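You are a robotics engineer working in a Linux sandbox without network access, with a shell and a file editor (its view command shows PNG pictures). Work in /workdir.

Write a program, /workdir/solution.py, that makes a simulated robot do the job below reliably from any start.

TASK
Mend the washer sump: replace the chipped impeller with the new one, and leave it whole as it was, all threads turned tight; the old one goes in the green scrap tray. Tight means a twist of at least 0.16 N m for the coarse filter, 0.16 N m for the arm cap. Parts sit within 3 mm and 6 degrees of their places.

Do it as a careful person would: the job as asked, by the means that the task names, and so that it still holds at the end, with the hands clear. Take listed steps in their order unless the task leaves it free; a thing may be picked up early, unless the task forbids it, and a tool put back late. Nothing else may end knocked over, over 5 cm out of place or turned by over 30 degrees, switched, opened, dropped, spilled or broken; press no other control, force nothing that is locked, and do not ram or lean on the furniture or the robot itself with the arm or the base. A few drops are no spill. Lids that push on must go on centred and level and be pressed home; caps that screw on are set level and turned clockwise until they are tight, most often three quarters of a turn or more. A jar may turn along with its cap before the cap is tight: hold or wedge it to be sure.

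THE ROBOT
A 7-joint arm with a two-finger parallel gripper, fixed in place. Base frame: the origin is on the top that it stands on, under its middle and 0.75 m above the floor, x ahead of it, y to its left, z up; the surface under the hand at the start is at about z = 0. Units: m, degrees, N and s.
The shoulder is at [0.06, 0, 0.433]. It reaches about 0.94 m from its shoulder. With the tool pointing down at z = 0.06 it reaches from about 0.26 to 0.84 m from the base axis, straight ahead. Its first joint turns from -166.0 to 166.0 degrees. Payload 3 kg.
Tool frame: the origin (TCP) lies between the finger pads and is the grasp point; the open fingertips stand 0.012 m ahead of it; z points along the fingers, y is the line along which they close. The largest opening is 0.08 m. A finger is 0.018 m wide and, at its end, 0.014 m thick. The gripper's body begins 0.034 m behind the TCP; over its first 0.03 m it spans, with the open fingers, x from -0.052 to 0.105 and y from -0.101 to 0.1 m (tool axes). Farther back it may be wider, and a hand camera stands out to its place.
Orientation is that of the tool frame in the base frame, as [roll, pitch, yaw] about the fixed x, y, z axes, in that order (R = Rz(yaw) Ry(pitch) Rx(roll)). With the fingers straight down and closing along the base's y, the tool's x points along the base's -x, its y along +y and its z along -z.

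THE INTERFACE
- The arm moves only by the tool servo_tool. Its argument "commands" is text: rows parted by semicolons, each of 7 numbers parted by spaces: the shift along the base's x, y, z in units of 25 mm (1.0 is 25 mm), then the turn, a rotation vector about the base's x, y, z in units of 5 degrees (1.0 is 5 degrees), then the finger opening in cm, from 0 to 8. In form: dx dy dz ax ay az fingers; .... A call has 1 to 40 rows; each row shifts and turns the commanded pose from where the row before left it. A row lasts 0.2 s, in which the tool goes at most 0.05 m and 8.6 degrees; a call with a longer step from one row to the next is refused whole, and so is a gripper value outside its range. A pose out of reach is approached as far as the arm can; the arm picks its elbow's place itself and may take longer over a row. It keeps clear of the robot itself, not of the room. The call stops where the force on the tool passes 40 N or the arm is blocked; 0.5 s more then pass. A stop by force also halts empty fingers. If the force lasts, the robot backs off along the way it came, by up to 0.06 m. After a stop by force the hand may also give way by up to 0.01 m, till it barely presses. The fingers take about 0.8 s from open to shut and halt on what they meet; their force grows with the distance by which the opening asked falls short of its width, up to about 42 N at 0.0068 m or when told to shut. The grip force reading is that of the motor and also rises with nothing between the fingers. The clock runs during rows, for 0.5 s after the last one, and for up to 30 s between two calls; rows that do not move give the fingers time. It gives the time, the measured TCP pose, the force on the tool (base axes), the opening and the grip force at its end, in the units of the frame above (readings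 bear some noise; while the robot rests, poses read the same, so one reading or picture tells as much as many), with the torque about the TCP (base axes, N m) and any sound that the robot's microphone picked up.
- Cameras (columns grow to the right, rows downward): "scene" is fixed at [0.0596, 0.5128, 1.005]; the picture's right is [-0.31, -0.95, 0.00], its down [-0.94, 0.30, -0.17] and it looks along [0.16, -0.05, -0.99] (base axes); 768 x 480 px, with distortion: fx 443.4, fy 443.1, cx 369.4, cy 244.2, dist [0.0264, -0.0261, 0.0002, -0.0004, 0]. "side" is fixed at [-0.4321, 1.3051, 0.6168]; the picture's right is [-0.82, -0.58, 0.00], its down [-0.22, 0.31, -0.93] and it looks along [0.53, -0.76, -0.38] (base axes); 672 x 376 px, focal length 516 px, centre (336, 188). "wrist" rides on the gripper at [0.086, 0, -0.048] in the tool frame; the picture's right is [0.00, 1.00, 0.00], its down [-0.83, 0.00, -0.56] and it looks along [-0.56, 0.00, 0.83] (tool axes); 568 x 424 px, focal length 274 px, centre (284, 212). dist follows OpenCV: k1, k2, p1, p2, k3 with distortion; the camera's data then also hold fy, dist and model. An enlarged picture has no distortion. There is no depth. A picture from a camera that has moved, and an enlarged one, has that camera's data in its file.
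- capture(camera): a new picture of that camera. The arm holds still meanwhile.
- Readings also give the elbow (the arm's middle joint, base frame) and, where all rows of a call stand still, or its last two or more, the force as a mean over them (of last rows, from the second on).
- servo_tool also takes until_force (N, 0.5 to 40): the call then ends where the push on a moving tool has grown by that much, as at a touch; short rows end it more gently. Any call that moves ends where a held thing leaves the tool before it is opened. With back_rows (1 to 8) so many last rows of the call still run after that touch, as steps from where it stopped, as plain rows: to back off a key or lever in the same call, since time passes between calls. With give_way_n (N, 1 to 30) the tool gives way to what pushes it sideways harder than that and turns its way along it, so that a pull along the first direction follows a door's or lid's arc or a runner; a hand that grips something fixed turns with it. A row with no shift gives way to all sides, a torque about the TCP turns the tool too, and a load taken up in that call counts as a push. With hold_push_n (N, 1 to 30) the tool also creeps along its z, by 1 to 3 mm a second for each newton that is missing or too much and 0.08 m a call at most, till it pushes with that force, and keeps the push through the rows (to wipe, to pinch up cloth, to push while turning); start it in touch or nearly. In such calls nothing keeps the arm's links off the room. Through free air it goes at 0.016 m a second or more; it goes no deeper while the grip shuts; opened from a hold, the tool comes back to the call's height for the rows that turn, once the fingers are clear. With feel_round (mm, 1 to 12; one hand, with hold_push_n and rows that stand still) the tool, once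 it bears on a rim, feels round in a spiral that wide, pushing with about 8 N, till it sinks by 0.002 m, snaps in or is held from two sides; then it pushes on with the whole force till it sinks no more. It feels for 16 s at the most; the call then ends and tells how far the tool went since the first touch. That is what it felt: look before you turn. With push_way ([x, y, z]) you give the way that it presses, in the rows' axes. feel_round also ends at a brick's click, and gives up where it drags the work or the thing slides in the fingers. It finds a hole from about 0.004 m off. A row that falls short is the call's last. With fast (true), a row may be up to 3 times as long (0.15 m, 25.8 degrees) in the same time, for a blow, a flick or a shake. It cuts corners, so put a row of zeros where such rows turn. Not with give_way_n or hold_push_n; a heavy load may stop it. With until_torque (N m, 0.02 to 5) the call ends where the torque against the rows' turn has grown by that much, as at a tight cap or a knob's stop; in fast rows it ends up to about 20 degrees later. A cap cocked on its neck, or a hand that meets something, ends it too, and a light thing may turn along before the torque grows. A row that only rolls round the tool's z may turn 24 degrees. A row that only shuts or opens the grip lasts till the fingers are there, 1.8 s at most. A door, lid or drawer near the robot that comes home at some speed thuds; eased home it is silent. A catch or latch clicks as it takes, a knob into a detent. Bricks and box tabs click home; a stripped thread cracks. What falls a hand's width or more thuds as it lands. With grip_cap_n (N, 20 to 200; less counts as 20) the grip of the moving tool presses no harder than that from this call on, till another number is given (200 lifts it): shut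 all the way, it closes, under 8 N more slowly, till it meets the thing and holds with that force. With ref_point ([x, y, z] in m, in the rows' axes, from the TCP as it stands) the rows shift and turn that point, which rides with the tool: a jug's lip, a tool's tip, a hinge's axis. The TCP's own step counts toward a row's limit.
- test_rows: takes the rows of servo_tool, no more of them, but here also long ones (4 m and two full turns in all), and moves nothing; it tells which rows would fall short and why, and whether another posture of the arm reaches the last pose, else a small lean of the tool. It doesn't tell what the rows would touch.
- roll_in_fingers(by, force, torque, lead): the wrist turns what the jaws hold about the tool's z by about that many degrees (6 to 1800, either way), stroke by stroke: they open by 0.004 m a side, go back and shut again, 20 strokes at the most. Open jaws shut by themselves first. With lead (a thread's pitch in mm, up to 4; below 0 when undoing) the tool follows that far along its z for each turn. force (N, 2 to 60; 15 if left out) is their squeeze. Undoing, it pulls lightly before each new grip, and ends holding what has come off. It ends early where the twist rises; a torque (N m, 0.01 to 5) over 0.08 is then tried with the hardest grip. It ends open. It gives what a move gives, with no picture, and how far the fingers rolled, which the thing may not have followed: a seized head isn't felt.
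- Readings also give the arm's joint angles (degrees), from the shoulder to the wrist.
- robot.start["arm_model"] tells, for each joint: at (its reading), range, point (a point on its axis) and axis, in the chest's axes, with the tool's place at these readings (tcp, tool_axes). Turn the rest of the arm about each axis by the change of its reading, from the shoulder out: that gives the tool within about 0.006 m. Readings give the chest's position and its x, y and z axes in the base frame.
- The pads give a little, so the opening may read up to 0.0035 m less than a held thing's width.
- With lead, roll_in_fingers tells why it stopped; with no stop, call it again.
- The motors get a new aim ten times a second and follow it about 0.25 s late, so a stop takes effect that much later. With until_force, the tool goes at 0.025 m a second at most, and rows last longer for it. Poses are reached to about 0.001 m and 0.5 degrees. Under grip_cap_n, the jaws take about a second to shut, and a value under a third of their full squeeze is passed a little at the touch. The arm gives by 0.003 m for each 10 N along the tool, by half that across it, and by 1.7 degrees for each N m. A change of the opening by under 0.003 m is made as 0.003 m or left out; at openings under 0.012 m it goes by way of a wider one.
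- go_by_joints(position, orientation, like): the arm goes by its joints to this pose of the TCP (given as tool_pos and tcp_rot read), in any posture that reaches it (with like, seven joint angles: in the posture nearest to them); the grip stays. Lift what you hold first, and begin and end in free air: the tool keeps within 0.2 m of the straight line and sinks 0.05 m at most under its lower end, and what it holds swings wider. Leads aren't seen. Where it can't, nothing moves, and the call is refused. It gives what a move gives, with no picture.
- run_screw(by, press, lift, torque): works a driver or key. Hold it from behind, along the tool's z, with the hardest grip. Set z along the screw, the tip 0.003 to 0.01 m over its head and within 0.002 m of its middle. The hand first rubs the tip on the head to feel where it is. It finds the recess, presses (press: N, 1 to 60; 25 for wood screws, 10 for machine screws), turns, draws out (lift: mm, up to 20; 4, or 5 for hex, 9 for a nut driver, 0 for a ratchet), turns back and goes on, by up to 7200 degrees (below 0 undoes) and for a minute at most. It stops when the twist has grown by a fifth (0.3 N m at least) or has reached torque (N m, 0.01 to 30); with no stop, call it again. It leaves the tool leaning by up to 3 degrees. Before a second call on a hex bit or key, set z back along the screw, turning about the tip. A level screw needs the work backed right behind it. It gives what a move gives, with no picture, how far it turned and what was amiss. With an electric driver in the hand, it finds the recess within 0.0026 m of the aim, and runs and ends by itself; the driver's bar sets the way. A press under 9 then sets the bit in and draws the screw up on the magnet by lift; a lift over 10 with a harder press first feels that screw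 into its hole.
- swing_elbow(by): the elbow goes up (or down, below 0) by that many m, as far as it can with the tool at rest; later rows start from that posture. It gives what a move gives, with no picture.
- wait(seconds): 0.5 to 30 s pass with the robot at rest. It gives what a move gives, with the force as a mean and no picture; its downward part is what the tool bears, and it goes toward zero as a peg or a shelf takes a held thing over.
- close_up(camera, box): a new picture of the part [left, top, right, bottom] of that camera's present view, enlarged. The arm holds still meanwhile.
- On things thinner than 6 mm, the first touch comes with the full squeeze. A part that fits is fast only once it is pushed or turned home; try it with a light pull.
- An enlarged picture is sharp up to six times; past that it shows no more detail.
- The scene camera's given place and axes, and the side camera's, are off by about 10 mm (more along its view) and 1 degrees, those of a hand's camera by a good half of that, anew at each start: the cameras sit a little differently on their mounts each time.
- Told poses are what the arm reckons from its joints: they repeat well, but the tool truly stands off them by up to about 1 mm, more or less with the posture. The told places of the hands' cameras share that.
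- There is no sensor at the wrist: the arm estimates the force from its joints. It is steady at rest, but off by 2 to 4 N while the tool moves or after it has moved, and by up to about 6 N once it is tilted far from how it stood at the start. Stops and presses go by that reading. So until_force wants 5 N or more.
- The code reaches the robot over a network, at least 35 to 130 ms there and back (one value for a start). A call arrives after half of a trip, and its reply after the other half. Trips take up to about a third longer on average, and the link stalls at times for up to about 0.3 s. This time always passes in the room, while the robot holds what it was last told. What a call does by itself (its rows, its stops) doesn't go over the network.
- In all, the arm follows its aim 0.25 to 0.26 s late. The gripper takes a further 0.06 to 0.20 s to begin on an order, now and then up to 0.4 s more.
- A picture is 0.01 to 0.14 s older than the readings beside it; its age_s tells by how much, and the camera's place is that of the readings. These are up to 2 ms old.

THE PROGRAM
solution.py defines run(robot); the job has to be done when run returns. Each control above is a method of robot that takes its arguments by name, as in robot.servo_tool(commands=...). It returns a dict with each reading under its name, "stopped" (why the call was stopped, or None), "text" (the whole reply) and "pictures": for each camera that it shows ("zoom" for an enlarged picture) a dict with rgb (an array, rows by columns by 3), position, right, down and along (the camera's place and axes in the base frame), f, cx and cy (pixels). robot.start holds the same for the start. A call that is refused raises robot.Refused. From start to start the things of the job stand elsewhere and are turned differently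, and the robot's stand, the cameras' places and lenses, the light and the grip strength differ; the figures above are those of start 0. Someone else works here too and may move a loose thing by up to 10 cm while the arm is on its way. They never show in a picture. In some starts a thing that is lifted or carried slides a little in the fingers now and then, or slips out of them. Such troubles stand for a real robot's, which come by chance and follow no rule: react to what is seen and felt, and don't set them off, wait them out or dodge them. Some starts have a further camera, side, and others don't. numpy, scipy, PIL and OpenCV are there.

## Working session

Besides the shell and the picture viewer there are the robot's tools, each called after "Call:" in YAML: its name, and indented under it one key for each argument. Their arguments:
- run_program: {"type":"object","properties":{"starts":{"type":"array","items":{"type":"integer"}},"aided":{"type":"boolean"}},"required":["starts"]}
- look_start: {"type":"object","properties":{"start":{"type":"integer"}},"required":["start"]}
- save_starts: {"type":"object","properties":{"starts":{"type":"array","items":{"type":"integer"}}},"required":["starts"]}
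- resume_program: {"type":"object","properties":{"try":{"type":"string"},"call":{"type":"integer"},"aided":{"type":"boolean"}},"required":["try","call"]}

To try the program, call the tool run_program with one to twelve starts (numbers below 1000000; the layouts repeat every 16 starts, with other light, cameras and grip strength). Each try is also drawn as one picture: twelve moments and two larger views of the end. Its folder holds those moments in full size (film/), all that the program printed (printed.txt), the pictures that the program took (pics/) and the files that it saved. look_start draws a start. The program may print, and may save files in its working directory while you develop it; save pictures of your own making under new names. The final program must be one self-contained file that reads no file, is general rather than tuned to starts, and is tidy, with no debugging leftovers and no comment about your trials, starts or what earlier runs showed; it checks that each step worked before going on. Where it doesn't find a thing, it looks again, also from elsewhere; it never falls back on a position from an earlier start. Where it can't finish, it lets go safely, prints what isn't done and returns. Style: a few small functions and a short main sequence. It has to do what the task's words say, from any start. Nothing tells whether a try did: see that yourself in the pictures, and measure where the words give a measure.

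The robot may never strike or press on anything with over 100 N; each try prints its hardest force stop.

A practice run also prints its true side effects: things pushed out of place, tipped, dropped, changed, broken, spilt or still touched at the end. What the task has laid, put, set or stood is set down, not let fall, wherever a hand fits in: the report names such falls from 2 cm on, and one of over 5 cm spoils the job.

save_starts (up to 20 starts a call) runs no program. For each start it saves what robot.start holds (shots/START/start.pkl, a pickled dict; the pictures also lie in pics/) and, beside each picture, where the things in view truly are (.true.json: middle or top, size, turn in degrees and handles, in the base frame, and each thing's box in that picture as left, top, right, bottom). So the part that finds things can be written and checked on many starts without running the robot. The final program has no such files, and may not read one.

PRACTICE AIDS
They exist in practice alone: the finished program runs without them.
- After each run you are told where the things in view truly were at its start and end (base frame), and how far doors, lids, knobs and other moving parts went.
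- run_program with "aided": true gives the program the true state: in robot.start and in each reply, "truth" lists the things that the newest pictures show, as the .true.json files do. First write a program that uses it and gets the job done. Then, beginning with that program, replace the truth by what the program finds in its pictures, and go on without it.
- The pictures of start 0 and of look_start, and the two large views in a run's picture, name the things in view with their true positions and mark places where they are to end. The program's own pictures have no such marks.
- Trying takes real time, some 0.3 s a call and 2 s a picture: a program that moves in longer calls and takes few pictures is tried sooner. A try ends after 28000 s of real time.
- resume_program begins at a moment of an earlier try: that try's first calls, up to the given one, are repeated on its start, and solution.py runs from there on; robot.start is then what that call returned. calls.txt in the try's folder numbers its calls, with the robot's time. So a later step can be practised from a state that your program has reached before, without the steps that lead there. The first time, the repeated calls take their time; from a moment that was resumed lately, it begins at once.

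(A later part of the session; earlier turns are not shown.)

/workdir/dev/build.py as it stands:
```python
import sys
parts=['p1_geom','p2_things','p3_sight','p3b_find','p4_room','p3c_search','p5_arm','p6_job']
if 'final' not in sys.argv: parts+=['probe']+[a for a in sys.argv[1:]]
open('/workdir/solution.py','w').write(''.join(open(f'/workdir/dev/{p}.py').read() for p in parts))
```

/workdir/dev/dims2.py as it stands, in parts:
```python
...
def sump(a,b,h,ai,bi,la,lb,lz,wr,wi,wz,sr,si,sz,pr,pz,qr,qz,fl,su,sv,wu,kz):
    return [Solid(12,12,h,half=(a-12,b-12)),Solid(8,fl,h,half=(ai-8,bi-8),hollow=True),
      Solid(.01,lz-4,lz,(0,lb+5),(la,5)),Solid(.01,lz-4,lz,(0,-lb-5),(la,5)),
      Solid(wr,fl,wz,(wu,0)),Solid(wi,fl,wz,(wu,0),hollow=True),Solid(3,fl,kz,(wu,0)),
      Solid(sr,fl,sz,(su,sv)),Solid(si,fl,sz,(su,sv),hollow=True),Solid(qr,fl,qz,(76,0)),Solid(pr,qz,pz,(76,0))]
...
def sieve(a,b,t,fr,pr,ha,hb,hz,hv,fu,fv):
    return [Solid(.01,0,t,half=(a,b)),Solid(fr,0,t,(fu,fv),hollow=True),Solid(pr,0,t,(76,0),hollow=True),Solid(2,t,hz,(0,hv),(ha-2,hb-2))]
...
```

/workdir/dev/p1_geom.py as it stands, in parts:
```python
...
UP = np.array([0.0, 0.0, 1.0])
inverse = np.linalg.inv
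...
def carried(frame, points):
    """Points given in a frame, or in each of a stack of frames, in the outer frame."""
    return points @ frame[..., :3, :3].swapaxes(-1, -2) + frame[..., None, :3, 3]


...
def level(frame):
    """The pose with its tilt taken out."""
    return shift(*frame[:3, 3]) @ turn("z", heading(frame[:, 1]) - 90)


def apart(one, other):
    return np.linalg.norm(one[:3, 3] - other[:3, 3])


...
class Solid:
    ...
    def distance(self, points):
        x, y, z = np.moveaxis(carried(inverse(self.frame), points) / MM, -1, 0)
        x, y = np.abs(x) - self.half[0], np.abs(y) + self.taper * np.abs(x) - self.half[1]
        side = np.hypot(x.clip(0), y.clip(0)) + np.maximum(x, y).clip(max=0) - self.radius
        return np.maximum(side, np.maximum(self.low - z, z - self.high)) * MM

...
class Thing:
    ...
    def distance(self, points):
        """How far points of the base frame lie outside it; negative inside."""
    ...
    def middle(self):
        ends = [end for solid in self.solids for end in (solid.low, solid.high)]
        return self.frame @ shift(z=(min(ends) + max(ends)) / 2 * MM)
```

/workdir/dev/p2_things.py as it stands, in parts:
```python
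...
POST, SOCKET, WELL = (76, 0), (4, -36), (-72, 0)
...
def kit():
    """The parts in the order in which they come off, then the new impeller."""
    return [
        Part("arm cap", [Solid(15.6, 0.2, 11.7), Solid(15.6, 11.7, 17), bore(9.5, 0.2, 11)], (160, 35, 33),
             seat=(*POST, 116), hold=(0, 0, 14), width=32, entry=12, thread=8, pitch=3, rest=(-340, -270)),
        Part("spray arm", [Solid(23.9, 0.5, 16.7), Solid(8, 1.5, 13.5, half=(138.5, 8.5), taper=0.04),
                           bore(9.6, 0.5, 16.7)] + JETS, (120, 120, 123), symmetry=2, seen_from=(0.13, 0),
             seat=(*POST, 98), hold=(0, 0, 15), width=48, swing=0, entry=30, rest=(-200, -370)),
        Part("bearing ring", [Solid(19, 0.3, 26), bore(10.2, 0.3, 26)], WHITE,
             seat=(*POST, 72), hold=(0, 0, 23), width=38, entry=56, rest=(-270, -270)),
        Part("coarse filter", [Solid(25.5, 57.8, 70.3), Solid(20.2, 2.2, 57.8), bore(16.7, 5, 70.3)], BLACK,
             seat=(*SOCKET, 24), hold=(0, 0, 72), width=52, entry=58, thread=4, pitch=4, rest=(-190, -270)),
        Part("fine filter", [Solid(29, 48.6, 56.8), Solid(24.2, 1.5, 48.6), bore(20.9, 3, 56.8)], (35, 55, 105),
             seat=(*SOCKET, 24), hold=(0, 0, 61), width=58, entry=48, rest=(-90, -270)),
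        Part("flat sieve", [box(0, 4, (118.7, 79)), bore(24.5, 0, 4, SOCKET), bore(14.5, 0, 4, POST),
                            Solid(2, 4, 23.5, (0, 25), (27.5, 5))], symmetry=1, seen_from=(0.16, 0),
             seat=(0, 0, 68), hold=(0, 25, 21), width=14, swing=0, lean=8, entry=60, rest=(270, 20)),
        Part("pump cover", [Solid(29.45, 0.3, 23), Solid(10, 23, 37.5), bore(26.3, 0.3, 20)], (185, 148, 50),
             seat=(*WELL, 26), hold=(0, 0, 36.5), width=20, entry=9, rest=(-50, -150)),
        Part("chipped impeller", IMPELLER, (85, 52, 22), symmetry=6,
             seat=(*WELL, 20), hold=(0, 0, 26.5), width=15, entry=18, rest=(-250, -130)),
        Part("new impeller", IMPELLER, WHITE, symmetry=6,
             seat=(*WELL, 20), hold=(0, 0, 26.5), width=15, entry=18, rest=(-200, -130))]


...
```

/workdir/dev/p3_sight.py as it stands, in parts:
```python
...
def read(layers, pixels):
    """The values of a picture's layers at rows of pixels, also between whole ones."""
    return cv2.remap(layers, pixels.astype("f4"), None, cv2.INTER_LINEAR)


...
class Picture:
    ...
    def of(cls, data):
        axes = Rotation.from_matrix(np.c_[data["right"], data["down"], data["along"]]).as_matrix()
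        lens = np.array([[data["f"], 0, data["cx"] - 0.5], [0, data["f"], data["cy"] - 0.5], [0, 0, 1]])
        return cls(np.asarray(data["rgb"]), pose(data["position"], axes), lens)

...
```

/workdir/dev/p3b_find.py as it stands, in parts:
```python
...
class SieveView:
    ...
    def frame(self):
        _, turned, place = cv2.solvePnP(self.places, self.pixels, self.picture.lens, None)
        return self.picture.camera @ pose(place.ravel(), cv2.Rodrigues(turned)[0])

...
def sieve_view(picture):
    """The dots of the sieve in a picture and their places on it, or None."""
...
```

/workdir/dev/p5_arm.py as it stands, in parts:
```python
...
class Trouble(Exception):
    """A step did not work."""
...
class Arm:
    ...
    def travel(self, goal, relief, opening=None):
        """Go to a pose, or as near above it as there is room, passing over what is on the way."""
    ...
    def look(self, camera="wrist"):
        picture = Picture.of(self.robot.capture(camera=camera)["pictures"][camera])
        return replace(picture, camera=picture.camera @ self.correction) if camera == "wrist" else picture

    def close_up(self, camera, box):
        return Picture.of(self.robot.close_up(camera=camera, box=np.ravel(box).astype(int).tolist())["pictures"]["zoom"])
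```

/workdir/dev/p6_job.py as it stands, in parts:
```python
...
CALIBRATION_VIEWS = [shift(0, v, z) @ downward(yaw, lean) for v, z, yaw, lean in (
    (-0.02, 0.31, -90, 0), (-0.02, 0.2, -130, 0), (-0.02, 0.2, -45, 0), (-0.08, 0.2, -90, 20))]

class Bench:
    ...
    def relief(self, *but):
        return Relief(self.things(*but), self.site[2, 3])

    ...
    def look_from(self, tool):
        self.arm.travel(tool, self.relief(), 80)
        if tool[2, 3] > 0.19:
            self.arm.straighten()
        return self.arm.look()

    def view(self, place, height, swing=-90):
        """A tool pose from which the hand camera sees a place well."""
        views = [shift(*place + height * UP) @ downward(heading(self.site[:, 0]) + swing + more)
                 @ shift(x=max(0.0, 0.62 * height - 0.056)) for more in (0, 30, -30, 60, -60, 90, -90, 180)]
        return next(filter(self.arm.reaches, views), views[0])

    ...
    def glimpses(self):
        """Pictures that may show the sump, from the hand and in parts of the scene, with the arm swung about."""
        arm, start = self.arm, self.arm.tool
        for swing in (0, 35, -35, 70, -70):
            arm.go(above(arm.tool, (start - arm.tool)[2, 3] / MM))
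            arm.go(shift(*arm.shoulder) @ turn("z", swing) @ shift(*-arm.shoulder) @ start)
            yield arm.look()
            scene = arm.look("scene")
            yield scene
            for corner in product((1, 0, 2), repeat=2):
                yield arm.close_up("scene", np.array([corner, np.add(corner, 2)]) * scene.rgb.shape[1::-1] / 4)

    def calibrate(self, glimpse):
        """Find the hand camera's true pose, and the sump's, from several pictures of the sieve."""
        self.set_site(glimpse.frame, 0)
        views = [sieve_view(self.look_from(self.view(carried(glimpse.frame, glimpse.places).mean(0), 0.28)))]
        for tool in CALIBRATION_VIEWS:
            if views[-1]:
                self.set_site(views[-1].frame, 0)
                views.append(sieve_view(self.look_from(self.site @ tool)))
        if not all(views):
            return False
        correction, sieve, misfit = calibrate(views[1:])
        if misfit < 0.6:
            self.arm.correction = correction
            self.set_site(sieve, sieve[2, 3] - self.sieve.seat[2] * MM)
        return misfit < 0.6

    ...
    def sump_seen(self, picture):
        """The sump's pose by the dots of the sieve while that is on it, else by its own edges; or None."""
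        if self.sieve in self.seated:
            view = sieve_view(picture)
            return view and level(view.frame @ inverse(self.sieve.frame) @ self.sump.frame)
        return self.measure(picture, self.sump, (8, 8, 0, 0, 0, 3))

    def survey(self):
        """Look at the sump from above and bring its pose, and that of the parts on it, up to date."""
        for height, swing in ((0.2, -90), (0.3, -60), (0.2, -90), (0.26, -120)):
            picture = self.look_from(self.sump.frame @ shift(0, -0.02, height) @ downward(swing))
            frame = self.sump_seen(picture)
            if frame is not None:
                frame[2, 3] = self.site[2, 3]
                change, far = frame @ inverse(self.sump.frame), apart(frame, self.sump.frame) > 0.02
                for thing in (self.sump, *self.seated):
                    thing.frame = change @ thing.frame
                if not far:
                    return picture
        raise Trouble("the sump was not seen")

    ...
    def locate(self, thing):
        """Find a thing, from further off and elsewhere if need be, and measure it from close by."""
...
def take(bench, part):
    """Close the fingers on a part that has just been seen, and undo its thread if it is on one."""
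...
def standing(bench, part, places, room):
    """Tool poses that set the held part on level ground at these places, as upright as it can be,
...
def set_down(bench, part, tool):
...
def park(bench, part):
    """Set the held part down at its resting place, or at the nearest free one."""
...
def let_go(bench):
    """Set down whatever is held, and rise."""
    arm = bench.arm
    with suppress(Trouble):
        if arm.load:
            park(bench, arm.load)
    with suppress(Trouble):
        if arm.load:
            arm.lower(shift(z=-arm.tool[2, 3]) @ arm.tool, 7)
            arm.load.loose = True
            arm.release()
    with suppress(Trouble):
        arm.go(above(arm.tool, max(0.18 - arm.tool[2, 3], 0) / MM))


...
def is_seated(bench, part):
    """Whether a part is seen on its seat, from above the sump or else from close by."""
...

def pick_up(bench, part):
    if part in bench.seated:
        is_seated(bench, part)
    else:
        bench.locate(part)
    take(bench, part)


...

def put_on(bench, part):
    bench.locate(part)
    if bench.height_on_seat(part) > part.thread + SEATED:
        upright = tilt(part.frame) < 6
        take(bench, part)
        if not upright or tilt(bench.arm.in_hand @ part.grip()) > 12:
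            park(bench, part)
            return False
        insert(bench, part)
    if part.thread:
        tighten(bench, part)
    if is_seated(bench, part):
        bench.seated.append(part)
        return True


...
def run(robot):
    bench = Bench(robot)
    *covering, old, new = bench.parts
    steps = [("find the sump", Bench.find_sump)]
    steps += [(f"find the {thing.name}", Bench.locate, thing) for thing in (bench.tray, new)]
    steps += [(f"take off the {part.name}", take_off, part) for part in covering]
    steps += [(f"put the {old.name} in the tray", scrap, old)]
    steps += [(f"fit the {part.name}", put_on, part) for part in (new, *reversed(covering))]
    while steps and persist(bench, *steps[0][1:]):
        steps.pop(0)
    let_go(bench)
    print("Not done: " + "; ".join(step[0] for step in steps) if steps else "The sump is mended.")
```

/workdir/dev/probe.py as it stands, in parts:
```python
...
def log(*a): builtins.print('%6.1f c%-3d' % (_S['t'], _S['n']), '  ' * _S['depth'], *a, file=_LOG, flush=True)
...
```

```bash
cd /workdir && cut -c1-165 runs/021*/log.txt | grep -v "PIC\|^.\{12\} *[<>] \(take_off\|put_on\|park\|take\)" | cut -c1-150 | head -230
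```

```text
   1.6 c3    = sieve_view  -> n623 (472.8 17.9 69.4 y-134.9 t0.7)  
   4.1 c5    = sieve_view  -> None  
   4.1 c6    = sieve_view  -> n637 (-7.5 -21.5 67.1 y0.7 t1.1)  
   5.9 c8    = sieve_view  -> None  
   5.9 c9    = sieve_view  -> n363 (-35.0 0.2 67.1 y-0.0 t1.0)  
   7.5 c11   = sieve_view  -> None  
   7.5 c12   = sieve_view  -> n257 (35.2 -104.9 68.4 y0.0 t1.2)  
   9.5 c14   = sieve_view  -> None  
   9.5 c15   = sieve_view  -> None  
   9.5 c16   = sieve_view  -> n354 (-139.2 104.6 68.4 y-180.0 t1.1)  
  15.8 c18   = sieve_view  -> n237 (-145.8 -19.5 68.3 y-180.7 t0.6)  
  22.2 c20   = sieve_view  -> n700 (1.5 1.3 69.6 y0.0 t0.7)  
  24.8 c22   = sieve_view  -> n802 (-1.5 0.0 69.2 y-0.0 t0.7)  
  28.5 c24   = sieve_view  -> n729 (0.3 -1.0 69.4 y0.0 t0.7)  
  31.2 c26   = sieve_view  -> n711 (-0.7 0.7 69.8 y0.2 t0.7)  
  31.2 c26   = calibrate  -> [(348.9 -323.4 0.6 y-224.7 t0.7) (0.4 0.7 68.8 y0.1 t0.1) 0.16]  
  31.2 c26   > locate scrap trayNone
  34.2 c28     = search scrap trayNone -> (-250.0 26.2 9.6 y-180.3 t1.4) [6.3s] 
  34.2 c28        best [q0.40 n225 (-250.0 26.2 9.6 y-180.3 t1.4) 36.20]
  43.2 c30     = fit scrap tray(-250.0 26.2 9.6 y-180.3 t0.0) -> q0.34 n351 (-249.9 25.6 11.6 y-179.9 t0.0)  
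  43.2 c30   < locate -> True [6.6s] 
  43.2 c30   > locate new impellerNone
  46.3 c32     = search new impellerNone -> (-178.4 -119.1 16.3 y-181.2 t1.9) [12.5s] 
  46.3 c32        best [q0.40 n138 (-178.4 -119.1 16.3 y-181.2 t1.9) 20.67]
  61.5 c34     = fit new impeller(-178.4 -119.1 16.3 y-181.2 t0.0) -> q0.44 n179 (-178.3 -118.0 13.3 y-182.4 t0.0)  
  61.5 c34   < locate -> True [12.8s] 
  61.5 c34     > is_seated arm cap(76.0 0.0 116.0 y0.0 t0.0)
  64.4 c36       = sieve_view  -> n784 (0.1 0.2 68.1 y0.0 t0.1)  
  64.4 c36       = fit arm cap(75.9 0.2 116.0 y0.0 t0.0) -> q0.35 n87 (75.7 -0.5 116.6 y0.0 t0.0)  
  64.4 c36     < is_seated -> True  
  69.5 c38       = lower (75.9 0.2 130.0 y-270.0 t180.0) 12 -> -0.29  
 168.2 c41       STOP roll_in_fingers it has come off its thread and is still held [-63.7, 20.9, 44.4, 156.4, -59.6, 16.5, -198.9]
 168.2 c41       = screw -1680.00 3 -> -1181.00  it has come off its thread and is still held
 179.0 c45          truth arm cap [-339.3 -270.1   23.2] yaw -179 tilt 0
 179.0 c45       = fit arm cap(-339.4 -269.9 14.8 y0.3 t0.1) -> q0.37 n77 (-338.9 -270.0 15.0 y0.3 t0.1)  
 179.0 c45       in hand True [ 0.2 -0.5 -0.2] [ 0. -0. -0.]
 181.8 c46       = lower (-340.0 -270.0 13.6 y-270.0 t180.0) 7 -> 0.32  stopped in row 10: the force on the tool changed b
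 182.9 c47       = set_down arm cap(76.3 -1.6 139.6 y-78.9 t0.4) (-340.0 -270.0 13.8 y-270.0 t180.0) -> True  
 182.9 c47     > is_seated spray arm(75.9 0.2 98.0 y0.0 t0.0)
 188.8 c50          truth arm cap [-340.7 -270.1    8.2] yaw 180 tilt 0
 188.8 c50       = sieve_view  -> n794 (0.2 0.0 68.1 y-0.0 t0.1)  
 188.8 c50       = fit spray arm(76.1 -0.0 98.0 y-0.0 t0.0) -> q0.44 n325 (76.3 -0.1 97.9 y-0.0 t0.0)  
 188.8 c50     < is_seated -> True  
 195.8 c52       = lower (76.1 -0.0 113.0 y-180.0 t180.0) 12 -> 0.31  
 204.7 c57          truth spray arm [-198.8 -370.2   22.2] yaw -0 tilt 0
 204.7 c57       = fit spray arm(-199.9 -370.2 14.9 y-0.1 t0.2) -> q0.42 n184 (-200.1 -369.5 14.5 y-0.1 t0.2)  
 204.7 c57       in hand True [-0.2 -0.7  0.4] [-0. -0.  0.]
 207.5 c58       = lower (-200.0 -370.0 14.9 y-180.0 t180.0) 7 -> 0.63  stopped in row 10: the force on the tool changed b
 208.7 c59       = set_down spray arm(76.0 -0.2 108.4 y0.0 t0.1) (-200.0 -370.0 14.5 y-180.0 t180.0) -> True  
 208.7 c59     > is_seated bearing ring(76.1 -0.0 72.0 y-0.0 t0.0)
 214.3 c62          truth spray arm [-200.2 -368.8    8.2] yaw -0 tilt 0
 214.3 c62       = sieve_view  -> n1001 (0.1 -0.1 68.0 y-0.1 t0.1)  
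 214.3 c62       = fit bearing ring(75.9 -0.2 72.0 y-0.1 t0.0) -> q0.47 n72 (76.3 0.4 70.8 y-0.1 t0.0)  
 214.3 c62     < is_seated -> True  
 220.8 c64       = lower (75.9 -0.2 95.0 y89.9 t180.0) 12 -> 0.21  
 229.0 c69          truth bearing ring [-270.  -270.3   26.2] yaw -0 tilt 0
 229.0 c69       = fit bearing ring(-269.8 -270.3 14.8 y0.1 t0.2) -> q0.47 n109 (-269.7 -270.6 14.4 y0.1 t0.2)  
 229.0 c69       in hand True [ 0.3 -0.1  0.4] [-0. -0. -0.]
 231.8 c70       = lower (-270.0 -270.0 23.1 y-270.0 t180.0) 7 -> 0.42  stopped in row 10: the force on the tool changed b
 233.0 c71       = set_down bearing ring(75.9 -0.0 81.8 y-0.3 t0.2) (-270.0 -270.0 22.7 y-270.0 t180.0) -> True  
 233.0 c71     > is_seated coarse filter(3.9 -36.1 24.0 y-0.1 t0.0)
 240.2 c74       STOP go_by_joints None [7.5, 4.2, -2.6, 156.4, 2.0, 19.4, 47.9]
 240.2 c75          truth bearing ring [-270.  -270.3   12.2] yaw -0 tilt 0
 240.2 c75       = sieve_view  -> n1023 (-0.0 0.0 68.2 y-0.0 t0.2)  
 240.2 c75       = fit coarse filter(3.8 -36.0 24.0 y-0.0 t0.0) -> q0.44 n133 (4.0 -35.6 23.6 y-0.0 t0.0)  
 240.2 c75     < is_seated -> True  
 245.6 c77       = lower (3.8 -36.0 96.0 y90.0 t180.0) 12 -> 0.11  
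 278.3 c79       STOP roll_in_fingers it has come off its thread and is still held [-43.2, 30.9, 34.9, 147.9, -71.1, 17.5, -187.6]
 278.3 c79       = screw -1080.00 4 -> -471.00  it has come off its thread and is still held
 290.1 c84          truth coarse filter [-190.1 -269.8   49.2] yaw -179 tilt 0
 290.1 c84       = fit coarse filter(-190.1 -270.0 13.9 y0.0 t0.1) -> q0.19 n196 (-190.2 -269.2 14.3 y0.0 t0.1)  
 290.1 c84       in hand True [-0.8  0.1 -0.4] [-0.  0.  0.]
 292.7 c85       = lower (-190.0 -270.0 69.4 y-270.0 t180.0) 7 -> 2.17  stopped in row 9: the force on the tool changed by
 293.9 c86       = set_down coarse filter(4.6 -36.9 43.6 y-69.7 t0.5) (-190.0 -270.0 69.8 y-270.0 t180.0) -> True  
 293.9 c86     > is_seated fine filter(3.8 -36.0 24.0 y-0.0 t0.0)
 298.3 c89          truth coarse filter [-190.1 -269.8   35.2] yaw -179 tilt 0
 298.3 c89       = sieve_view  -> n1040 (0.1 -0.0 68.2 y-0.0 t0.2)  
 298.3 c89       = fit fine filter(3.8 -36.1 24.0 y-0.0 t0.0) -> q0.45 n150 (4.0 -36.0 23.5 y-0.0 t0.0)  
 298.3 c89     < is_seated -> True  
 304.6 c91       = lower (3.8 -36.1 85.0 y90.0 t180.0) 12 -> 0.21  
 312.1 c96          truth fine filter [ -90.4 -270.8   41.2] yaw -0 tilt 0
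 312.1 c96       = fit fine filter(-90.1 -270.1 13.9 y-0.1 t0.1) -> q0.39 n203 (-90.3 -271.4 14.7 y-0.1 t0.1)  
 312.1 c96       in hand True [ 1.3  0.1 -0.8] [-0. -0.  0.]
 314.8 c97       = lower (-90.0 -270.0 58.7 y-270.0 t180.0) 7 -> 2.96  stopped in row 9: the force on the tool changed by
 316.0 c98       = set_down fine filter(3.5 -35.6 33.6 y0.0 t0.2) (-90.0 -270.0 59.5 y-270.0 t180.0) -> True  
 316.0 c98     > is_seated flat sieve(-0.1 -0.1 68.0 y-0.0 t0.0)
 320.2 c101         truth fine filter [ -89.7 -270.1   28.2] yaw -0 tilt 0
 320.2 c101      = sieve_view  -> n1054 (-0.0 -0.1 68.2 y-0.1 t0.2)  
 320.2 c101      = sieve_view  -> n1054 (-0.0 -0.1 68.2 y-0.1 t0.2)  
 320.2 c101    < is_seated -> True  
 327.2 c103      = lower (-0.2 24.8 89.0 y-180.1 t172.0) 12 -> 0.31  
 335.0 c108         truth flat sieve [270.3  20.3 125.2] yaw 60 tilt 0
 335.0 c108         truth pump cover [-71.3  -0.7  45.2] yaw -0 tilt 0
 335.0 c108      = sieve_view  -> n685 (269.4 20.2 113.5 y60.2 t0.3)  
 335.0 c108      in hand True [ 0.  -0.6  0.1] [-0.2 -0.  -0.1]
 342.1 c109      = lower (248.3 32.5 33.1 y-120.0 t172.0) 7 -> 0.26  stopped in row 31: the force on the tool changed b
 343.4 c110      = set_down flat sieve(-0.3 -0.4 77.9 y-0.2 t0.2) (248.3 32.5 33.0 y-120.0 t172.0) -> True  
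 343.4 c110    > is_seated pump cover(-72.2 -0.0 26.0 y-0.1 t0.0)
 350.0 c113         truth flat sieve [269.6  21.   23.2] yaw 60 tilt 0
 350.0 c113      = fit sump(-0.2 -0.2 0.0 y-0.1 t0.0) -> q0.31 n1074 (-0.0 -0.2 -0.0 y-0.0 t0.0)  
 350.0 c113      = fit pump cover(-72.0 -0.1 26.0 y-0.0 t0.0) -> q0.47 n160 (-71.6 -0.6 28.1 y-0.0 t0.0)  
 350.0 c113    < is_seated -> True  
 356.1 c115      = lower (-72.0 -0.1 62.5 y90.0 t180.0) 12 -> -0.19  
 362.2 c120         truth pump cover [ -50.4 -150.7   82.2] yaw -0 tilt 0
 362.2 c120         truth chipped impeller [-71.3  -0.7  32.2] yaw -0 tilt 0
 362.2 c120      = fit pump cover(-50.4 -149.6 63.8 y-0.3 t0.0) -> q0.43 n124 (-50.2 -150.8 64.6 y-0.3 t0.0)  
 362.2 c120      in hand True [ 1.2 -0.2 -0.8] [-0. -0. -0.]
 366.8 c121      = lower (-50.0 -150.0 47.4 y-270.0 t180.0) 7 -> 1.19  stopped in row 19: the force on the tool changed b
 368.0 c122      = set_down pump cover(-72.4 -0.1 36.4 y-0.2 t0.2) (-50.0 -150.0 48.2 y-270.0 t180.0) -> True  
 368.0 c122  > scrap chipped impeller(-72.0 -0.1 20.0 y-0.0 t0.0)
 368.0 c122    > locate scrap tray(-249.9 25.6 11.6 y-179.9 t0.0)
 372.0 c125      = fit scrap tray(-249.9 25.6 11.6 y-179.9 t0.0) -> q0.33 n349 (-250.1 25.4 11.5 y-180.0 t0.0)  
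 372.0 c125    < locate -> True  
 372.0 c125    > is_seated chipped impeller(-72.0 -0.1 20.0 y-0.0 t0.0)
 375.1 c127      = fit sump(-0.0 -0.2 0.0 y-0.0 t0.0) -> q0.31 n1238 (-0.2 -0.6 -0.0 y-0.1 t0.0)  
 375.1 c127      = fit chipped impeller(-72.2 -0.5 20.0 y-0.1 t0.0) -> q0.25 n135 (-72.1 -0.6 21.0 y0.1 t0.0)  
 375.1 c127    < is_seated -> True  
 382.1 c129      = lower (-72.2 -0.5 46.5 y-269.9 t180.0) 12 -> 0.71  
 388.3 c134       truth chipped impeller [-250.1   25.9   42.2] yaw -0 tilt 0
 388.3 c134    = fit chipped impeller(-250.1 25.5 30.6 y0.2 t0.4) -> q0.38 n111 (-250.2 25.9 31.3 y0.4 t0.4)  
 388.3 c134    in hand True [-0.4  0.1 -0.6] [-0.  -0.  -0.1]
 391.0 c135    = lower (-250.1 25.4 41.4 y-270.0 t180.0) 7 -> 1.91  stopped in row 9: the force on the tool changed by
 392.4 c136    = set_down chipped impeller(-72.1 -0.7 30.6 y-0.2 t0.1) (-250.1 25.4 42.0 y-270.0 t180.0) -> True  
 392.4 c136    > locate chipped impeller(-250.3 26.7 17.5 y0.4 t0.0)
 395.3 c139         truth chipped impeller [-250.1   27.3   28.2] yaw -0 tilt 0
 395.3 c139      = fit chipped impeller(-250.3 26.7 17.5 y0.4 t0.0) -> q0.35 n170 (-250.4 27.8 15.4 y0.6 t0.0)  
 395.3 c139    < locate -> True  
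 395.3 c139  < scrap -> True [1.6s] 
 395.3 c139    > locate new impeller(-178.3 -118.0 13.3 y-182.4 t0.0)
 397.8 c141         truth pump cover [ -49.7 -151.4   31.2] yaw -0 tilt 0
 397.8 c141      = fit new impeller(-178.3 -118.0 13.3 y-182.4 t0.0) -> q0.44 n172 (-178.3 -117.5 12.7 y-182.4 t0.0)  
 397.8 c141    < locate -> True  
 397.8 c141      = choose_hold new impeller(-178.3 -117.5 12.7 y-182.4 t0.0) -> [(346.5 -321.5 25.7 y29.8 t180.0) 15]  
 404.2 c143      = lower (-178.3 -117.5 39.2 y72.6 t180.0) 12 -> 0.19  
 406.8 c145    > insert new impeller(-178.1 -117.4 23.0 y-182.5 t0.2)
 410.4 c148         truth new impeller [-72.   -1.4  76.2] yaw -60 tilt 0
 410.4 c148      = fit new impeller(-71.8 -0.8 65.7 y-180.2 t0.3) -> q0.37 n124 (-72.2 -2.1 66.0 y-180.3 t0.3)  
 410.4 c148      in hand True [ 1.4  0.  -0.3] [-0.  -0.   0.2]
 413.7 c150      = lower (-71.8 0.8 58.2 y75.1 t180.0) 12 -> 4.56  stopped in row 6: the force on the tool changed by
 414.4 c152         truth new impeller [-72.7   0.7  55.2] yaw -60 tilt 0
 414.4 c152      = fit new impeller(-73.2 -0.3 44.0 y-179.9 t0.1) -> q0.37 n124 (-72.8 -0.2 44.8 y-180.0 t0.1)  
 414.4 c152      in hand True [-0.2 -0.3 -0.8] [-0. -0.  0.]
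 417.3 c154      = lower (-72.1 0.8 57.4 y75.1 t180.0) 12 -> -0.80  
 419.6 c155      = lower (-72.1 0.8 45.4 y75.1 t180.0) 12 -> 2.00  stopped in row 9: the force on the tool changed by
 420.8 c156    < insert -> None  
 420.8 c156    > is_seated new impeller(-72.0 -0.6 22.0 y-180.1 t0.1)
 424.2 c159         truth new impeller [-72.   -0.   32.2] yaw -60 tilt 0
 424.2 c159      = fit sump(-0.2 -0.6 -0.0 y-0.1 t0.0) -> q0.31 n1213 (0.0 -0.3 -0.0 y-0.0 t0.0)  
 424.2 c159      = fit new impeller(-72.0 -0.6 22.0 y-180.1 t0.1) -> q0.34 n134 (-71.6 -0.9 22.8 y-180.4 t0.1)  
 424.2 c159    < is_seated -> True  
 424.2 c159    > locate pump cover(-49.7 -151.6 12.9 y0.2 t0.0)
 427.2 c161      = fit pump cover(-49.7 -151.6 12.9 y0.2 t0.0) -> q0.45 n160 (-50.0 -150.8 12.6 y0.2 t0.0)  
 427.2 c161    < locate -> True  
 427.2 c161      = choose_hold pump cover(-50.0 -150.8 12.6 y0.2 t0.0) -> [(346.5 -321.5 35.7 y-135.2 t180.0) 20]  
 433.1 c163      = lower (-50.0 -150.8 49.1 y-269.8 t180.0) 12 -> 0.31  
 435.6 c165    > insert pump cover(-50.6 -150.5 22.5 y0.5 t0.3)
 439.2 c168         truth pump cover [-71.3  -0.7  87.2] yaw -0 tilt 0
 439.2 c168      = fit pump cover(-71.5 -0.0 68.9 y-0.2 t0.2) -> q0.45 n124 (-71.5 -0.8 69.1 y-0.2 t0.2)  
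 439.2 c168      in hand True [ 0.8 -0.1 -0.2] [ 0. -0. -0.]
 442.5 c170      = lower (-72.1 0.5 65.3 y90.0 t180.0) 12 -> 0.06  
 443.9 c171      = lower (-72.1 0.5 62.3 y90.0 t180.0) 12 -> 2.56  stopped in row 4: the force on the tool changed by
 444.8 c173         truth pump cover [-71.3  -0.7  58.2] yaw -0 tilt 1
 444.8 c173      = fit pump cover(-72.0 -0.7 40.4 y-0.1 t0.1) -> q0.46 n124 (-71.9 -0.5 40.3 y-0.1 t0.1)  
 444.8 c173      in hand True [-0.2 -0.1  0.1] [ 0.  0. -0.]
 447.6 c175      = lower (-72.2 0.3 65.4 y90.0 t180.0) 12 -> 0.20  
 449.3 c176      = lower (-72.2 0.3 62.4 y90.0 t180.0) 12 -> 2.10  stopped in row 5: the force on the tool changed by
 450.6 c177    < insert -> None  
 450.6 c177    > is_seated pump cover(-72.0 0.0 28.1 y-0.2 t0.4)
 453.9 c180         truth pump cover [-72.   -0.   46.2] yaw -0 tilt 0
 453.9 c180      = fit sump(0.0 -0.3 0.0 y-0.0 t0.0) -> q0.30 n1086 (-0.1 -0.7 -0.0 y0.0 t0.0)  
 453.9 c180      = fit pump cover(-72.0 0.0 28.1 y-0.2 t0.4) -> q0.48 n159 (-72.2 -0.7 29.0 y-0.2 t0.4)  
 453.9 c180    < is_seated -> True  
 453.9 c180    > locate flat sieve(269.2 21.1 12.3 y60.1 t0.0)
 458.2 c182      = sieve_view  -> n1047 (269.4 21.0 11.9 y60.2 t0.1)  
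 458.2 c182    < locate -> True  
 458.2 c182      = choose_hold flat sieve(269.4 21.0 11.9 y60.2 t0.1) -> [(328.8 -339.1 20.2 y-45.2 t172.0) 14]  
 466.0 c184      = lower (247.6 33.4 32.9 y-119.8 t172.1) 12 -> 0.04  
 468.5 c186    > insert flat sieve(269.1 20.8 21.9 y60.5 t0.4)
 473.6 c189         truth flat sieve [  0.2  -0.2 153.2] yaw -0 tilt 1
 473.6 c189      = sieve_view  -> n671 (-0.6 0.2 141.4 y0.3 t0.4)  
 473.6 c189      in hand True [-0.3 -0.4  0.2] [ 0.2 -0.2 -0.1]
 476.4 c191      = lower (0.2 24.0 143.2 y-180.1 t171.8) 12 -> 0.43  
 481.1 c192      = lower (0.2 24.0 89.2 y-180.1 t171.8) 12 -> -0.37  stopped in row 20: the force on the tool changed b
 482.3 c193    < insert -> None  
 482.3 c193    > is_seated flat sieve(-0.3 -0.7 67.6 y0.3 t0.1)
 489.9 c196      STOP go_by_joints None [5.0, 4.0, -0.1, 156.0, 0.2, 20.3, 49.4]
 489.9 c197         truth flat sieve [ 0.9 -0.9 79.2] yaw -0 tilt 0
 489.9 c197      = fit sump(-0.1 -0.7 0.0 y0.0 t0.0) -> q0.28 n621 (0.3 0.3 -0.0 y-0.1 t0.0)  
 489.9 c197      = sieve_view  -> n1053 (0.1 -0.5 67.9 y0.2 t0.1)  
 489.9 c197    < is_seated -> True  
 489.9 c197    > locate fine filter(-90.5 -270.9 1.5 y-0.1 t0.0)
 493.8 c199      = fit fine filter(-90.5 -270.9 1.5 y-0.1 t0.0) -> q0.40 n198 (-90.1 -270.5 1.4 y-0.1 t0.0)  
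 493.8 c199    < locate -> True  
 493.8 c199      = choose_hold fine filter(-90.1 -270.5 1.4 y-0.1 t0.0) -> [(346.5 -321.5 60.2 y-135.2 t180.0) 58]  
 499.1 c201      = lower (-90.1 -270.5 62.4 y89.9 t180.0) 12 -> -0.15  
 502.1 c203    > insert fine filter(-90.5 -270.7 11.1 y0.1 t0.1)
 506.1 c206         truth fine filter [  4.3 -35.6 113.2] yaw -1 tilt 0
 506.1 c206      = fit fine filter(4.7 -36.2 85.9 y-0.3 t0.1) -> q0.33 n204 (4.5 -35.8 85.8 y-0.3 t0.1)  
 506.1 c206      in hand True [-0.4  0.2  0.1] [-0. -0. -0.]
 509.0 c208      = lower (4.4 -36.1 127.1 y89.9 t180.0) 12 -> -0.53  
 512.9 c209      = lower (4.4 -36.1 85.1 y89.9 t180.0) 12 -> 0.77  stopped in row 17: the force on the tool changed b
 514.1 c210    < insert -> None  
 514.1 c210    > is_seated fine filter(3.9 -35.9 24.8 y-0.3 t0.4)
 517.1 c213         truth fine filter [  4.3 -35.6  52.2] yaw -1 tilt 0
 517.1 c213      = sieve_view  -> n1042 (-0.1 0.8 68.1 y-0.1 t0.1)  
 517.1 c213      = fit fine filter(3.9 -35.9 24.8 y-0.3 t0.4) -> q0.45 n149 (4.0 -35.4 23.5 y-0.3 t0.4)  
 517.1 c213    < is_seated -> True  
 517.1 c213    > locate coarse filter(-190.1 -269.3 -0.0 y0.0 t0.0)
 520.9 c215      = fit coarse filter(-190.1 -269.3 -0.0 y0.0 t0.0) -> q0.42 n180 (-189.9 -269.0 -0.3 y0.0 t0.0)  
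 520.9 c215    < locate -> True  
 520.9 c215      = choose_hold coarse filter(-189.9 -269.0 -0.3 y0.0 t0.0) -> [(346.5 -321.5 71.2 y-135.2 t180.0) 52]  
 525.8 c217      = lower (-189.9 -269.0 71.7 y-270.0 t180.0) 12 -> -0.01  
 528.9 c219    > insert coarse filter(-190.0 -268.7 9.9 y-0.4 t0.2)
 533.1 c222         truth coarse filter [  4.3 -35.6 128.2] yaw -179 tilt 0
 533.1 c222      = fit coarse filter(3.9 -34.7 92.9 y-0.4 t0.1) -> q0.30 n195 (4.1 -34.8 93.4 y-0.4 t0.1)  
 533.1 c222      in hand True [ 0.1 -0.1 -0.5] [ 0. -0. -0.]
 535.9 c224      = lower (3.6 -34.3 147.5 y89.5 t180.0) 12 -> -0.01  
 539.7 c225      = lower (3.6 -34.3 99.5 y89.5 t180.0) 12 -> 0.29  stopped in row 16: the force on the tool changed b
 541.0 c226    < insert -> None  
 541.0 c226    > tighten coarse filter(3.7 -34.5 28.3 y-0.9 t0.4)
 578.8 c228      STOP roll_in_fingers the twist at the wrist rose to the torque asked for [-1.7, 24.7, 3.6, 153.4, -16.8, 2.6, 5.2]
 578.8 c228      = screw 690.00 4 -> 335.00  the twist at the wrist rose to the torque asked fo
 582.9 c231      STOP servo_tool stopped in row 3: the torque grew by the amount asked; the commanded pose is now the measured one [0.8, 24.6, 2.5, 15
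 584.3 c232    < tighten -> None  
 584.3 c232    > is_seated coarse filter(3.7 -34.5 24.0 y-0.5 t0.0)
 587.9 c235         truth coarse filter [  3.6 -36.3  59.2] yaw 179 tilt 0
 587.9 c235      = sieve_view  -> n1020 (-0.0 1.2 68.2 y-0.3 t0.1)  
 587.9 c235      = fit coarse filter(3.7 -34.5 24.0 y-0.5 t0.0) -> q0.43 n132 (3.9 -35.0 23.4 y-0.5 t0.0)  
 587.9 c235    < is_seated -> True  
 587.9 c235    > locate bearing ring(-270.4 -270.4 0.1 y0.1 t0.0)
```

View /workdir/runs/021_start3/film.png

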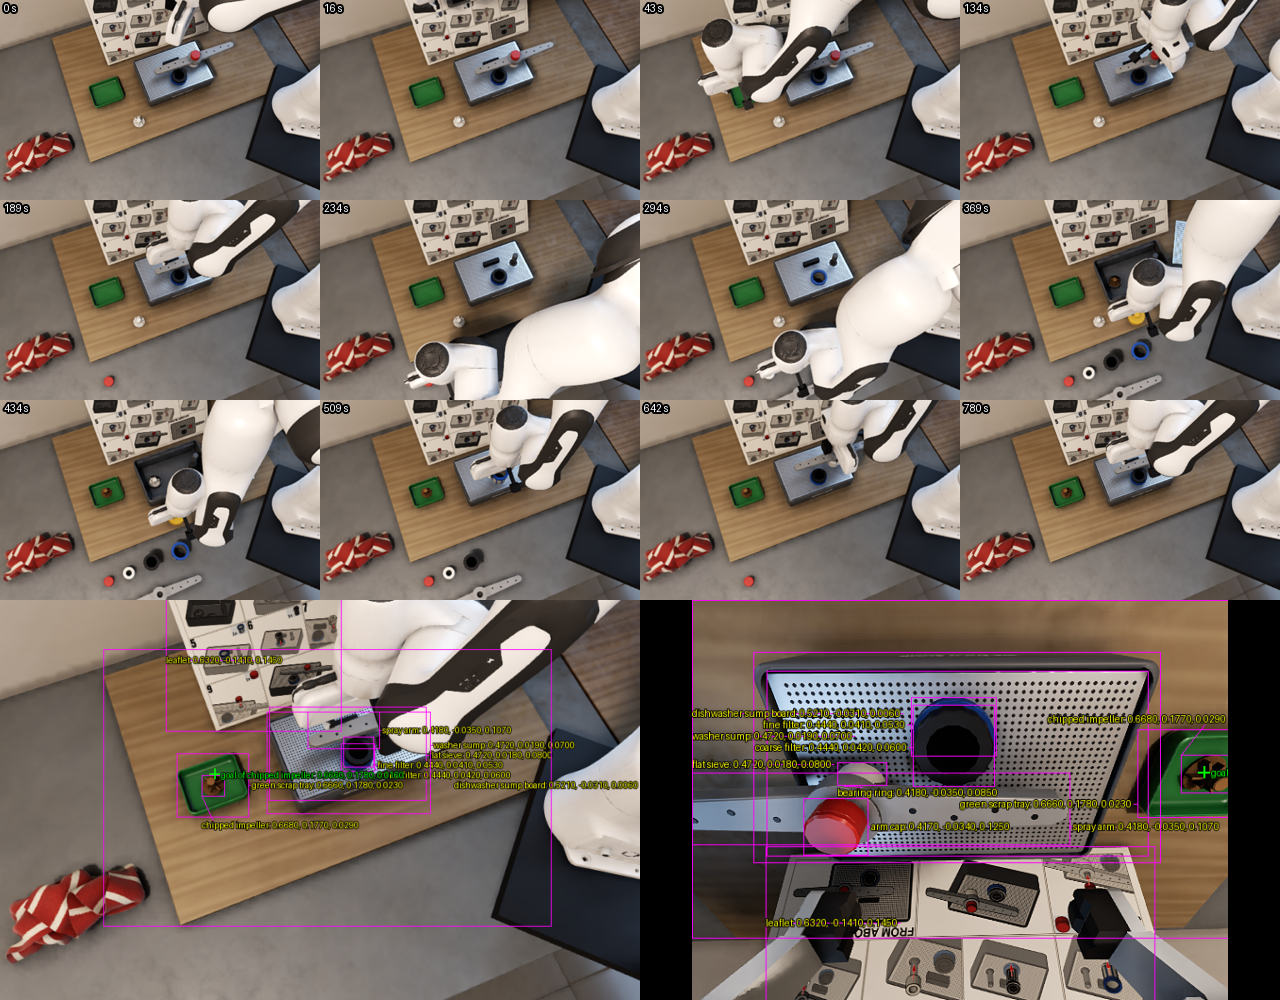

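```bash
cd /workdir && cut -c1-165 runs/021*/log.txt | grep -v "PIC\|^.\{12\} *[<>] \(take_off\|put_on\|park\|take\)" | cut -c1-150 | tail -n +231 | grep "lower\|screw\|in hand\|STOP\|sieve_view\|cpu\|fit arm"; cat runs/021*/calls.txt | tail -3; ls -la runs/021*/ runs/021*/pics | head -30
```

```text
 598.8 c239      = lower (-270.4 -270.3 23.7 y-269.9 t180.0) 12 -> 0.36  
 606.7 c244      in hand True [0.7 0.  1. ] [-0. -0.  0.]
 609.5 c246      = lower (76.2 1.9 146.0 y89.3 t180.0) 12 -> -0.25  
 614.0 c247      = lower (76.2 1.9 96.0 y89.3 t180.0) 12 -> 0.05  stopped in row 19: the force on the tool changed b
 618.6 c251      = sieve_view  -> n999 (-0.3 1.3 68.1 y-0.3 t0.2)  
 630.2 c255      = lower (-201.1 -369.5 14.8 y-180.2 t180.0) 12 -> 0.66  
 639.0 c260      in hand True [-0.6 -0.5  0. ] [-0.  -0.  -0.3]
 641.8 c262      = lower (76.4 0.8 137.0 y-181.0 t180.0) 12 -> 0.18  
 645.0 c263      = lower (76.4 0.8 113.0 y-181.0 t180.0) 12 -> 0.48  stopped in row 13: the force on the tool changed b
 651.4 c267      = sieve_view  -> n806 (-0.1 1.3 68.0 y-0.3 t0.2)  
 656.0 c269      = fit arm cap(-340.5 -270.5 0.1 y-0.2 t0.0) -> q0.40 n83 (-341.5 -270.3 0.4 y-0.2 t0.0)  
 663.3 c271      = lower (-341.5 -270.3 14.4 y89.8 t180.0) 12 -> -0.21  
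 671.5 c276      = fit arm cap(76.2 1.7 141.0 y-0.8 t0.2) -> q0.33 n77 (76.8 1.1 141.6 y-0.8 t0.2)  
 671.5 c276      in hand True [ 0.6 -0.6 -0.6] [-0. -0. -0.]
 674.1 c278      = lower (75.5 1.8 139.4 y89.3 t180.0) 12 -> 0.91  
 675.5 c279      = lower (75.5 1.8 137.4 y89.3 t180.0) 12 -> -0.49  stopped in row 4: the force on the tool changed by
 770.8 c283      STOP roll_in_fingers the twist at the wrist rose to the torque asked for [4.3, 15.6, -4.6, 160.1, 22.4, 4.4, 33.3]
 770.8 c283      = screw 1230.87 3 -> 1074.00  the twist at the wrist rose to the torque asked fo
 774.2 c286      STOP servo_tool stopped in row 3: the torque grew by the amount asked; the commanded pose is now the measured one [6.5, 15.7, -6.0, 1
 778.4 c290      = sieve_view  -> n798 (0.1 0.8 67.9 y-0.5 t0.2)  
 778.4 c290      = fit arm cap(76.1 1.2 116.0 y-0.7 t0.0) -> q0.33 n87 (75.8 -1.2 116.3 y-0.7 t0.0)  
 779.7 c291  cpu 42.329663477
289 778.4 s servo_tool
290 778.5 s capture
291 779.7 s servo_tool
runs/021_start3/:
total 24664
drwxr-xr-x  4 agent agent     4096 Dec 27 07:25 .
drwxr-xr-x 30 agent agent     4096 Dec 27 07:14 ..
-rw-r--r--  1 agent agent     6379 Jan  1  1970 calls.txt
-rw-r--r--  1 agent agent 23434276 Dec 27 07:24 data.pkl
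drwxr-xr-x  2 agent agent     4096 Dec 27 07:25 film
-rw-r--r--  1 agent agent  1684989 Jan  1  1970 film.png
-rw-r--r--  1 agent agent    32105 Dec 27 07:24 log.txt
drwxr-xr-x  2 agent agent     4096 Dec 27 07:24 pics
-rw-r--r--  1 agent agent       24 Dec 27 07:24 printed.txt
-rw-r--r--  1 agent agent    62851 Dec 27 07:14 solution.py

runs/021_start3/pics:
total 25948
drwxr-xr-x 2 agent agent   4096 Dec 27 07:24 .
drwxr-xr-x 4 agent agent   4096 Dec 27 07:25 ..
-rw-r--r-- 1 agent agent    274 Jan  1  1970 000_scene.json
-rw-r--r-- 1 agent agent 499753 Jan  1  1970 000_scene.png
-rw-r--r-- 1 agent agent    197 Jan  1  1970 000_side.json
-rw-r--r-- 1 agent agent 359392 Jan  1  1970 000_side.png
-rw-r--r-- 1 agent agent    196 Jan  1  1970 000_wrist.json
-rw-r--r-- 1 agent agent 413512 Jan  1  1970 000_wrist.png
-rw-r--r-- 1 agent agent    195 Jan  1  1970 003_wrist.json
-rw-r--r-- 1 agent agent 415069 Jan  1  1970 003_wrist.png
-rw-r--r-- 1 agent agent    199 Jan  1  1970 005_wrist.json
-rw-r--r-- 1 agent agent 383877 Jan  1  1970 005_wrist.png
-rw-r--r-- 1 agent agent    274 Jan  1  1970 006_scene.json
-rw-r--r-- 1 agent agent 495287 Jan  1  1970 006_scene.png
-rw-r--r-- 1 agent agent    198 Jan  1  1970 008_wrist.json
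```

```bash
cd /workdir/dev && python3 - <<'EOF'
s=open('p6_job.py').read()
s=s.replace("(-0.02, 0.31, -90, 0)","(-0.02, 0.26, -90, 0)")
s=s.replace('''            yield arm.look()
            scene = arm.look("scene")
            yield scene
            for corner in product((1, 0, 2), repeat=2):
                yield arm.close_up("scene", np.array([corner, np.add(corner, 2)]) * scene.rgb.shape[1::-1] / 4)
''','''            yield arm.look()
            for corner in product((0.25, 0, 0.5), repeat=2):
                yield arm.close_up("scene", corner, 0.5)
''')
s=s.replace('''        views = [sieve_view(self.look_from(self.view(carried(glimpse.frame, glimpse.places).mean(0), 0.28)))]
''','''        self.arm.travel(self.view(carried(glimpse.frame, glimpse.places).mean(0), 0.26), self.relief())
        views = [sieve_view(self.arm.close_up("wrist", (0.2, 0.15), 0.6))]
''')
s=s.replace("return view and level(view.frame @ inverse(self.sieve.frame) @ self.sump.frame)","return view and level(view.frame)")
s=s.replace('''                change, far = frame @ inverse(self.sump.frame), apart(frame, self.sump.frame) > 0.02
                for thing in (self.sump, *self.seated):
                    thing.frame = change @ thing.frame
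''','''                change, far = frame @ inverse(self.sump.frame), apart(frame, self.sump.frame) > 0.02
                for thing in (self.sump, *self.seated):
                    thing.frame = change @ thing.frame
''')
a=s.index('def pick_up'); b=s.index('def put_on')
s=s[:a]+'''def find(bench, part):
    if part in bench.seated:
        is_seated(bench, part)
    else:
        bench.locate(part)


def take_off(bench, part):
    find(bench, part)
    take(bench, part)
    park(bench, part)
    return True


def scrap(bench, part):
    """Whether a part is seen in the tray. If it isn't, it is taken there."""
    bench.locate(bench.tray)
    find(bench, part)
    if bench.tray.solids[-1].distance(carried(inverse(bench.tray.frame), part.middle()[:3, 3]) * (1, 1, 0) + 0.01 * UP) < 0:
        return True
    take(bench, part)
    tool = next(standing(bench, part, [bench.tray.frame[:3, 3]], 4), None)
    if tool is None or not set_down(bench, part, tool):
        raise Trouble(f"the {part.name} could not be set in the tray")


'''+s[b:]
s=s.replace('''reversed(covering))]
''','''reversed(covering))]
    steps += [(f"see that the {old.name} is still in the tray", scrap, old)]
''')
s=s.replace("max(0.18 - arm.tool[2, 3], 0)","max(0.22 - arm.tool[2, 3], 0)")
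open('p6_job.py','w').write(s)
s=open('p5_arm.py').read()
a=s.index('    def close_up')
s=s[:a]+'''    def close_up(self, camera, corner, size):
        """An enlarged part of a camera's view; its upper left corner and its size are shares of the whole."""
        whole = np.shape(self.robot.start["pictures"][camera]["rgb"])[1::-1]
        box = (np.array([corner, np.add(corner, size)]) * whole).astype(int)
        return Picture.of(self.robot.close_up(camera=camera, box=box.ravel().tolist())["pictures"]["zoom"])
'''
open('p5_arm.py','w').write(s)
s=open('p2_things.py').read()
s=s.replace("seat=(*WELL, 26), hold=(0, 0, 36.5)","seat=(*WELL, 27.5), hold=(0, 0, 35.5)").replace("entry=9,","entry=8,")
s=s.replace("seat=(*WELL, 20), hold=(0, 0, 26.5), width=15, entry=18","seat=(*WELL, 21), hold=(0, 0, 25.5), width=15, entry=17")
open('p2_things.py','w').write(s)
EOF
python3 build.py; cat > lg.sh <<'EOF'
#!/bin/bash
# short digest of logs: lg.sh RUN
for f in /workdir/runs/$1*/log.txt; do echo "== $f"; awk '
/PRINT|Traceback|Error|SOUND|search|calibrate|cpu/ {print substr($0,1,150); next}
/STOP/ && !/go_by_joints None|come off its|rose to the torque|torque grew/ {print substr($0,1,170); next}
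/in hand None/ {print; next}
/in hand True/ {s=$0; sub(/.*True \[/,"",s); split(s,a,/[] ]+/); m=0; k=0; for(i=1;k<3&&i<=5;i++){ if(a[i]!=""){k++; m+=a[i]*a[i]} } if (m>3.2) print substr($0,1,120); next}
/> insert/ {nm=$0; sub(/.*> insert /,"",nm); sub(/\(.*/,"",nm); ins=1; r=""; next}
ins && /= lower/ {s=$0; sub(/.*-> /,"",s); split(s,a," "); if (s ~ /stopped/) r=r " " a[1]; next}
/< insert/ {ins=0; out=out " | " substr(nm,1,6) r}
/= screw/ {s=$0; sub(/.*-> /,"",s); split(s,a," "); sc=sc " " a[1]}
END {print "INS" out; print "SCREW" sc}' $f | sed 's/   */  /g'; done
EOF
chmod +x lg.sh; ./lg.sh 021
```

```text
== /workdir/runs/021_start3/log.txt
  31.2 c26  = calibrate  -> [(348.9 -323.4 0.6 y-224.7 t0.7) (0.4 0.7 68.8 y0.1 t0.1) 0.16]  
  34.2 c28  = search scrap trayNone -> (-250.0 26.2 9.6 y-180.3 t1.4) [6.3s] 
  46.3 c32  = search new impellerNone -> (-178.4 -119.1 16.3 y-181.2 t1.9) [12.5s] 
 779.7 c291  PRINT The sump is mended.
 779.7 c291  cpu 42.329663477
INS | new im 4.56 2.00 | pump c 2.56 2.10 | flat s -0.37 | fine f 0.77 | coarse 0.29 | bearin 0.05 | spray  0.48 | arm ca -0.49
SCREW -1181.00 -471.00 335.00 1074.00
```

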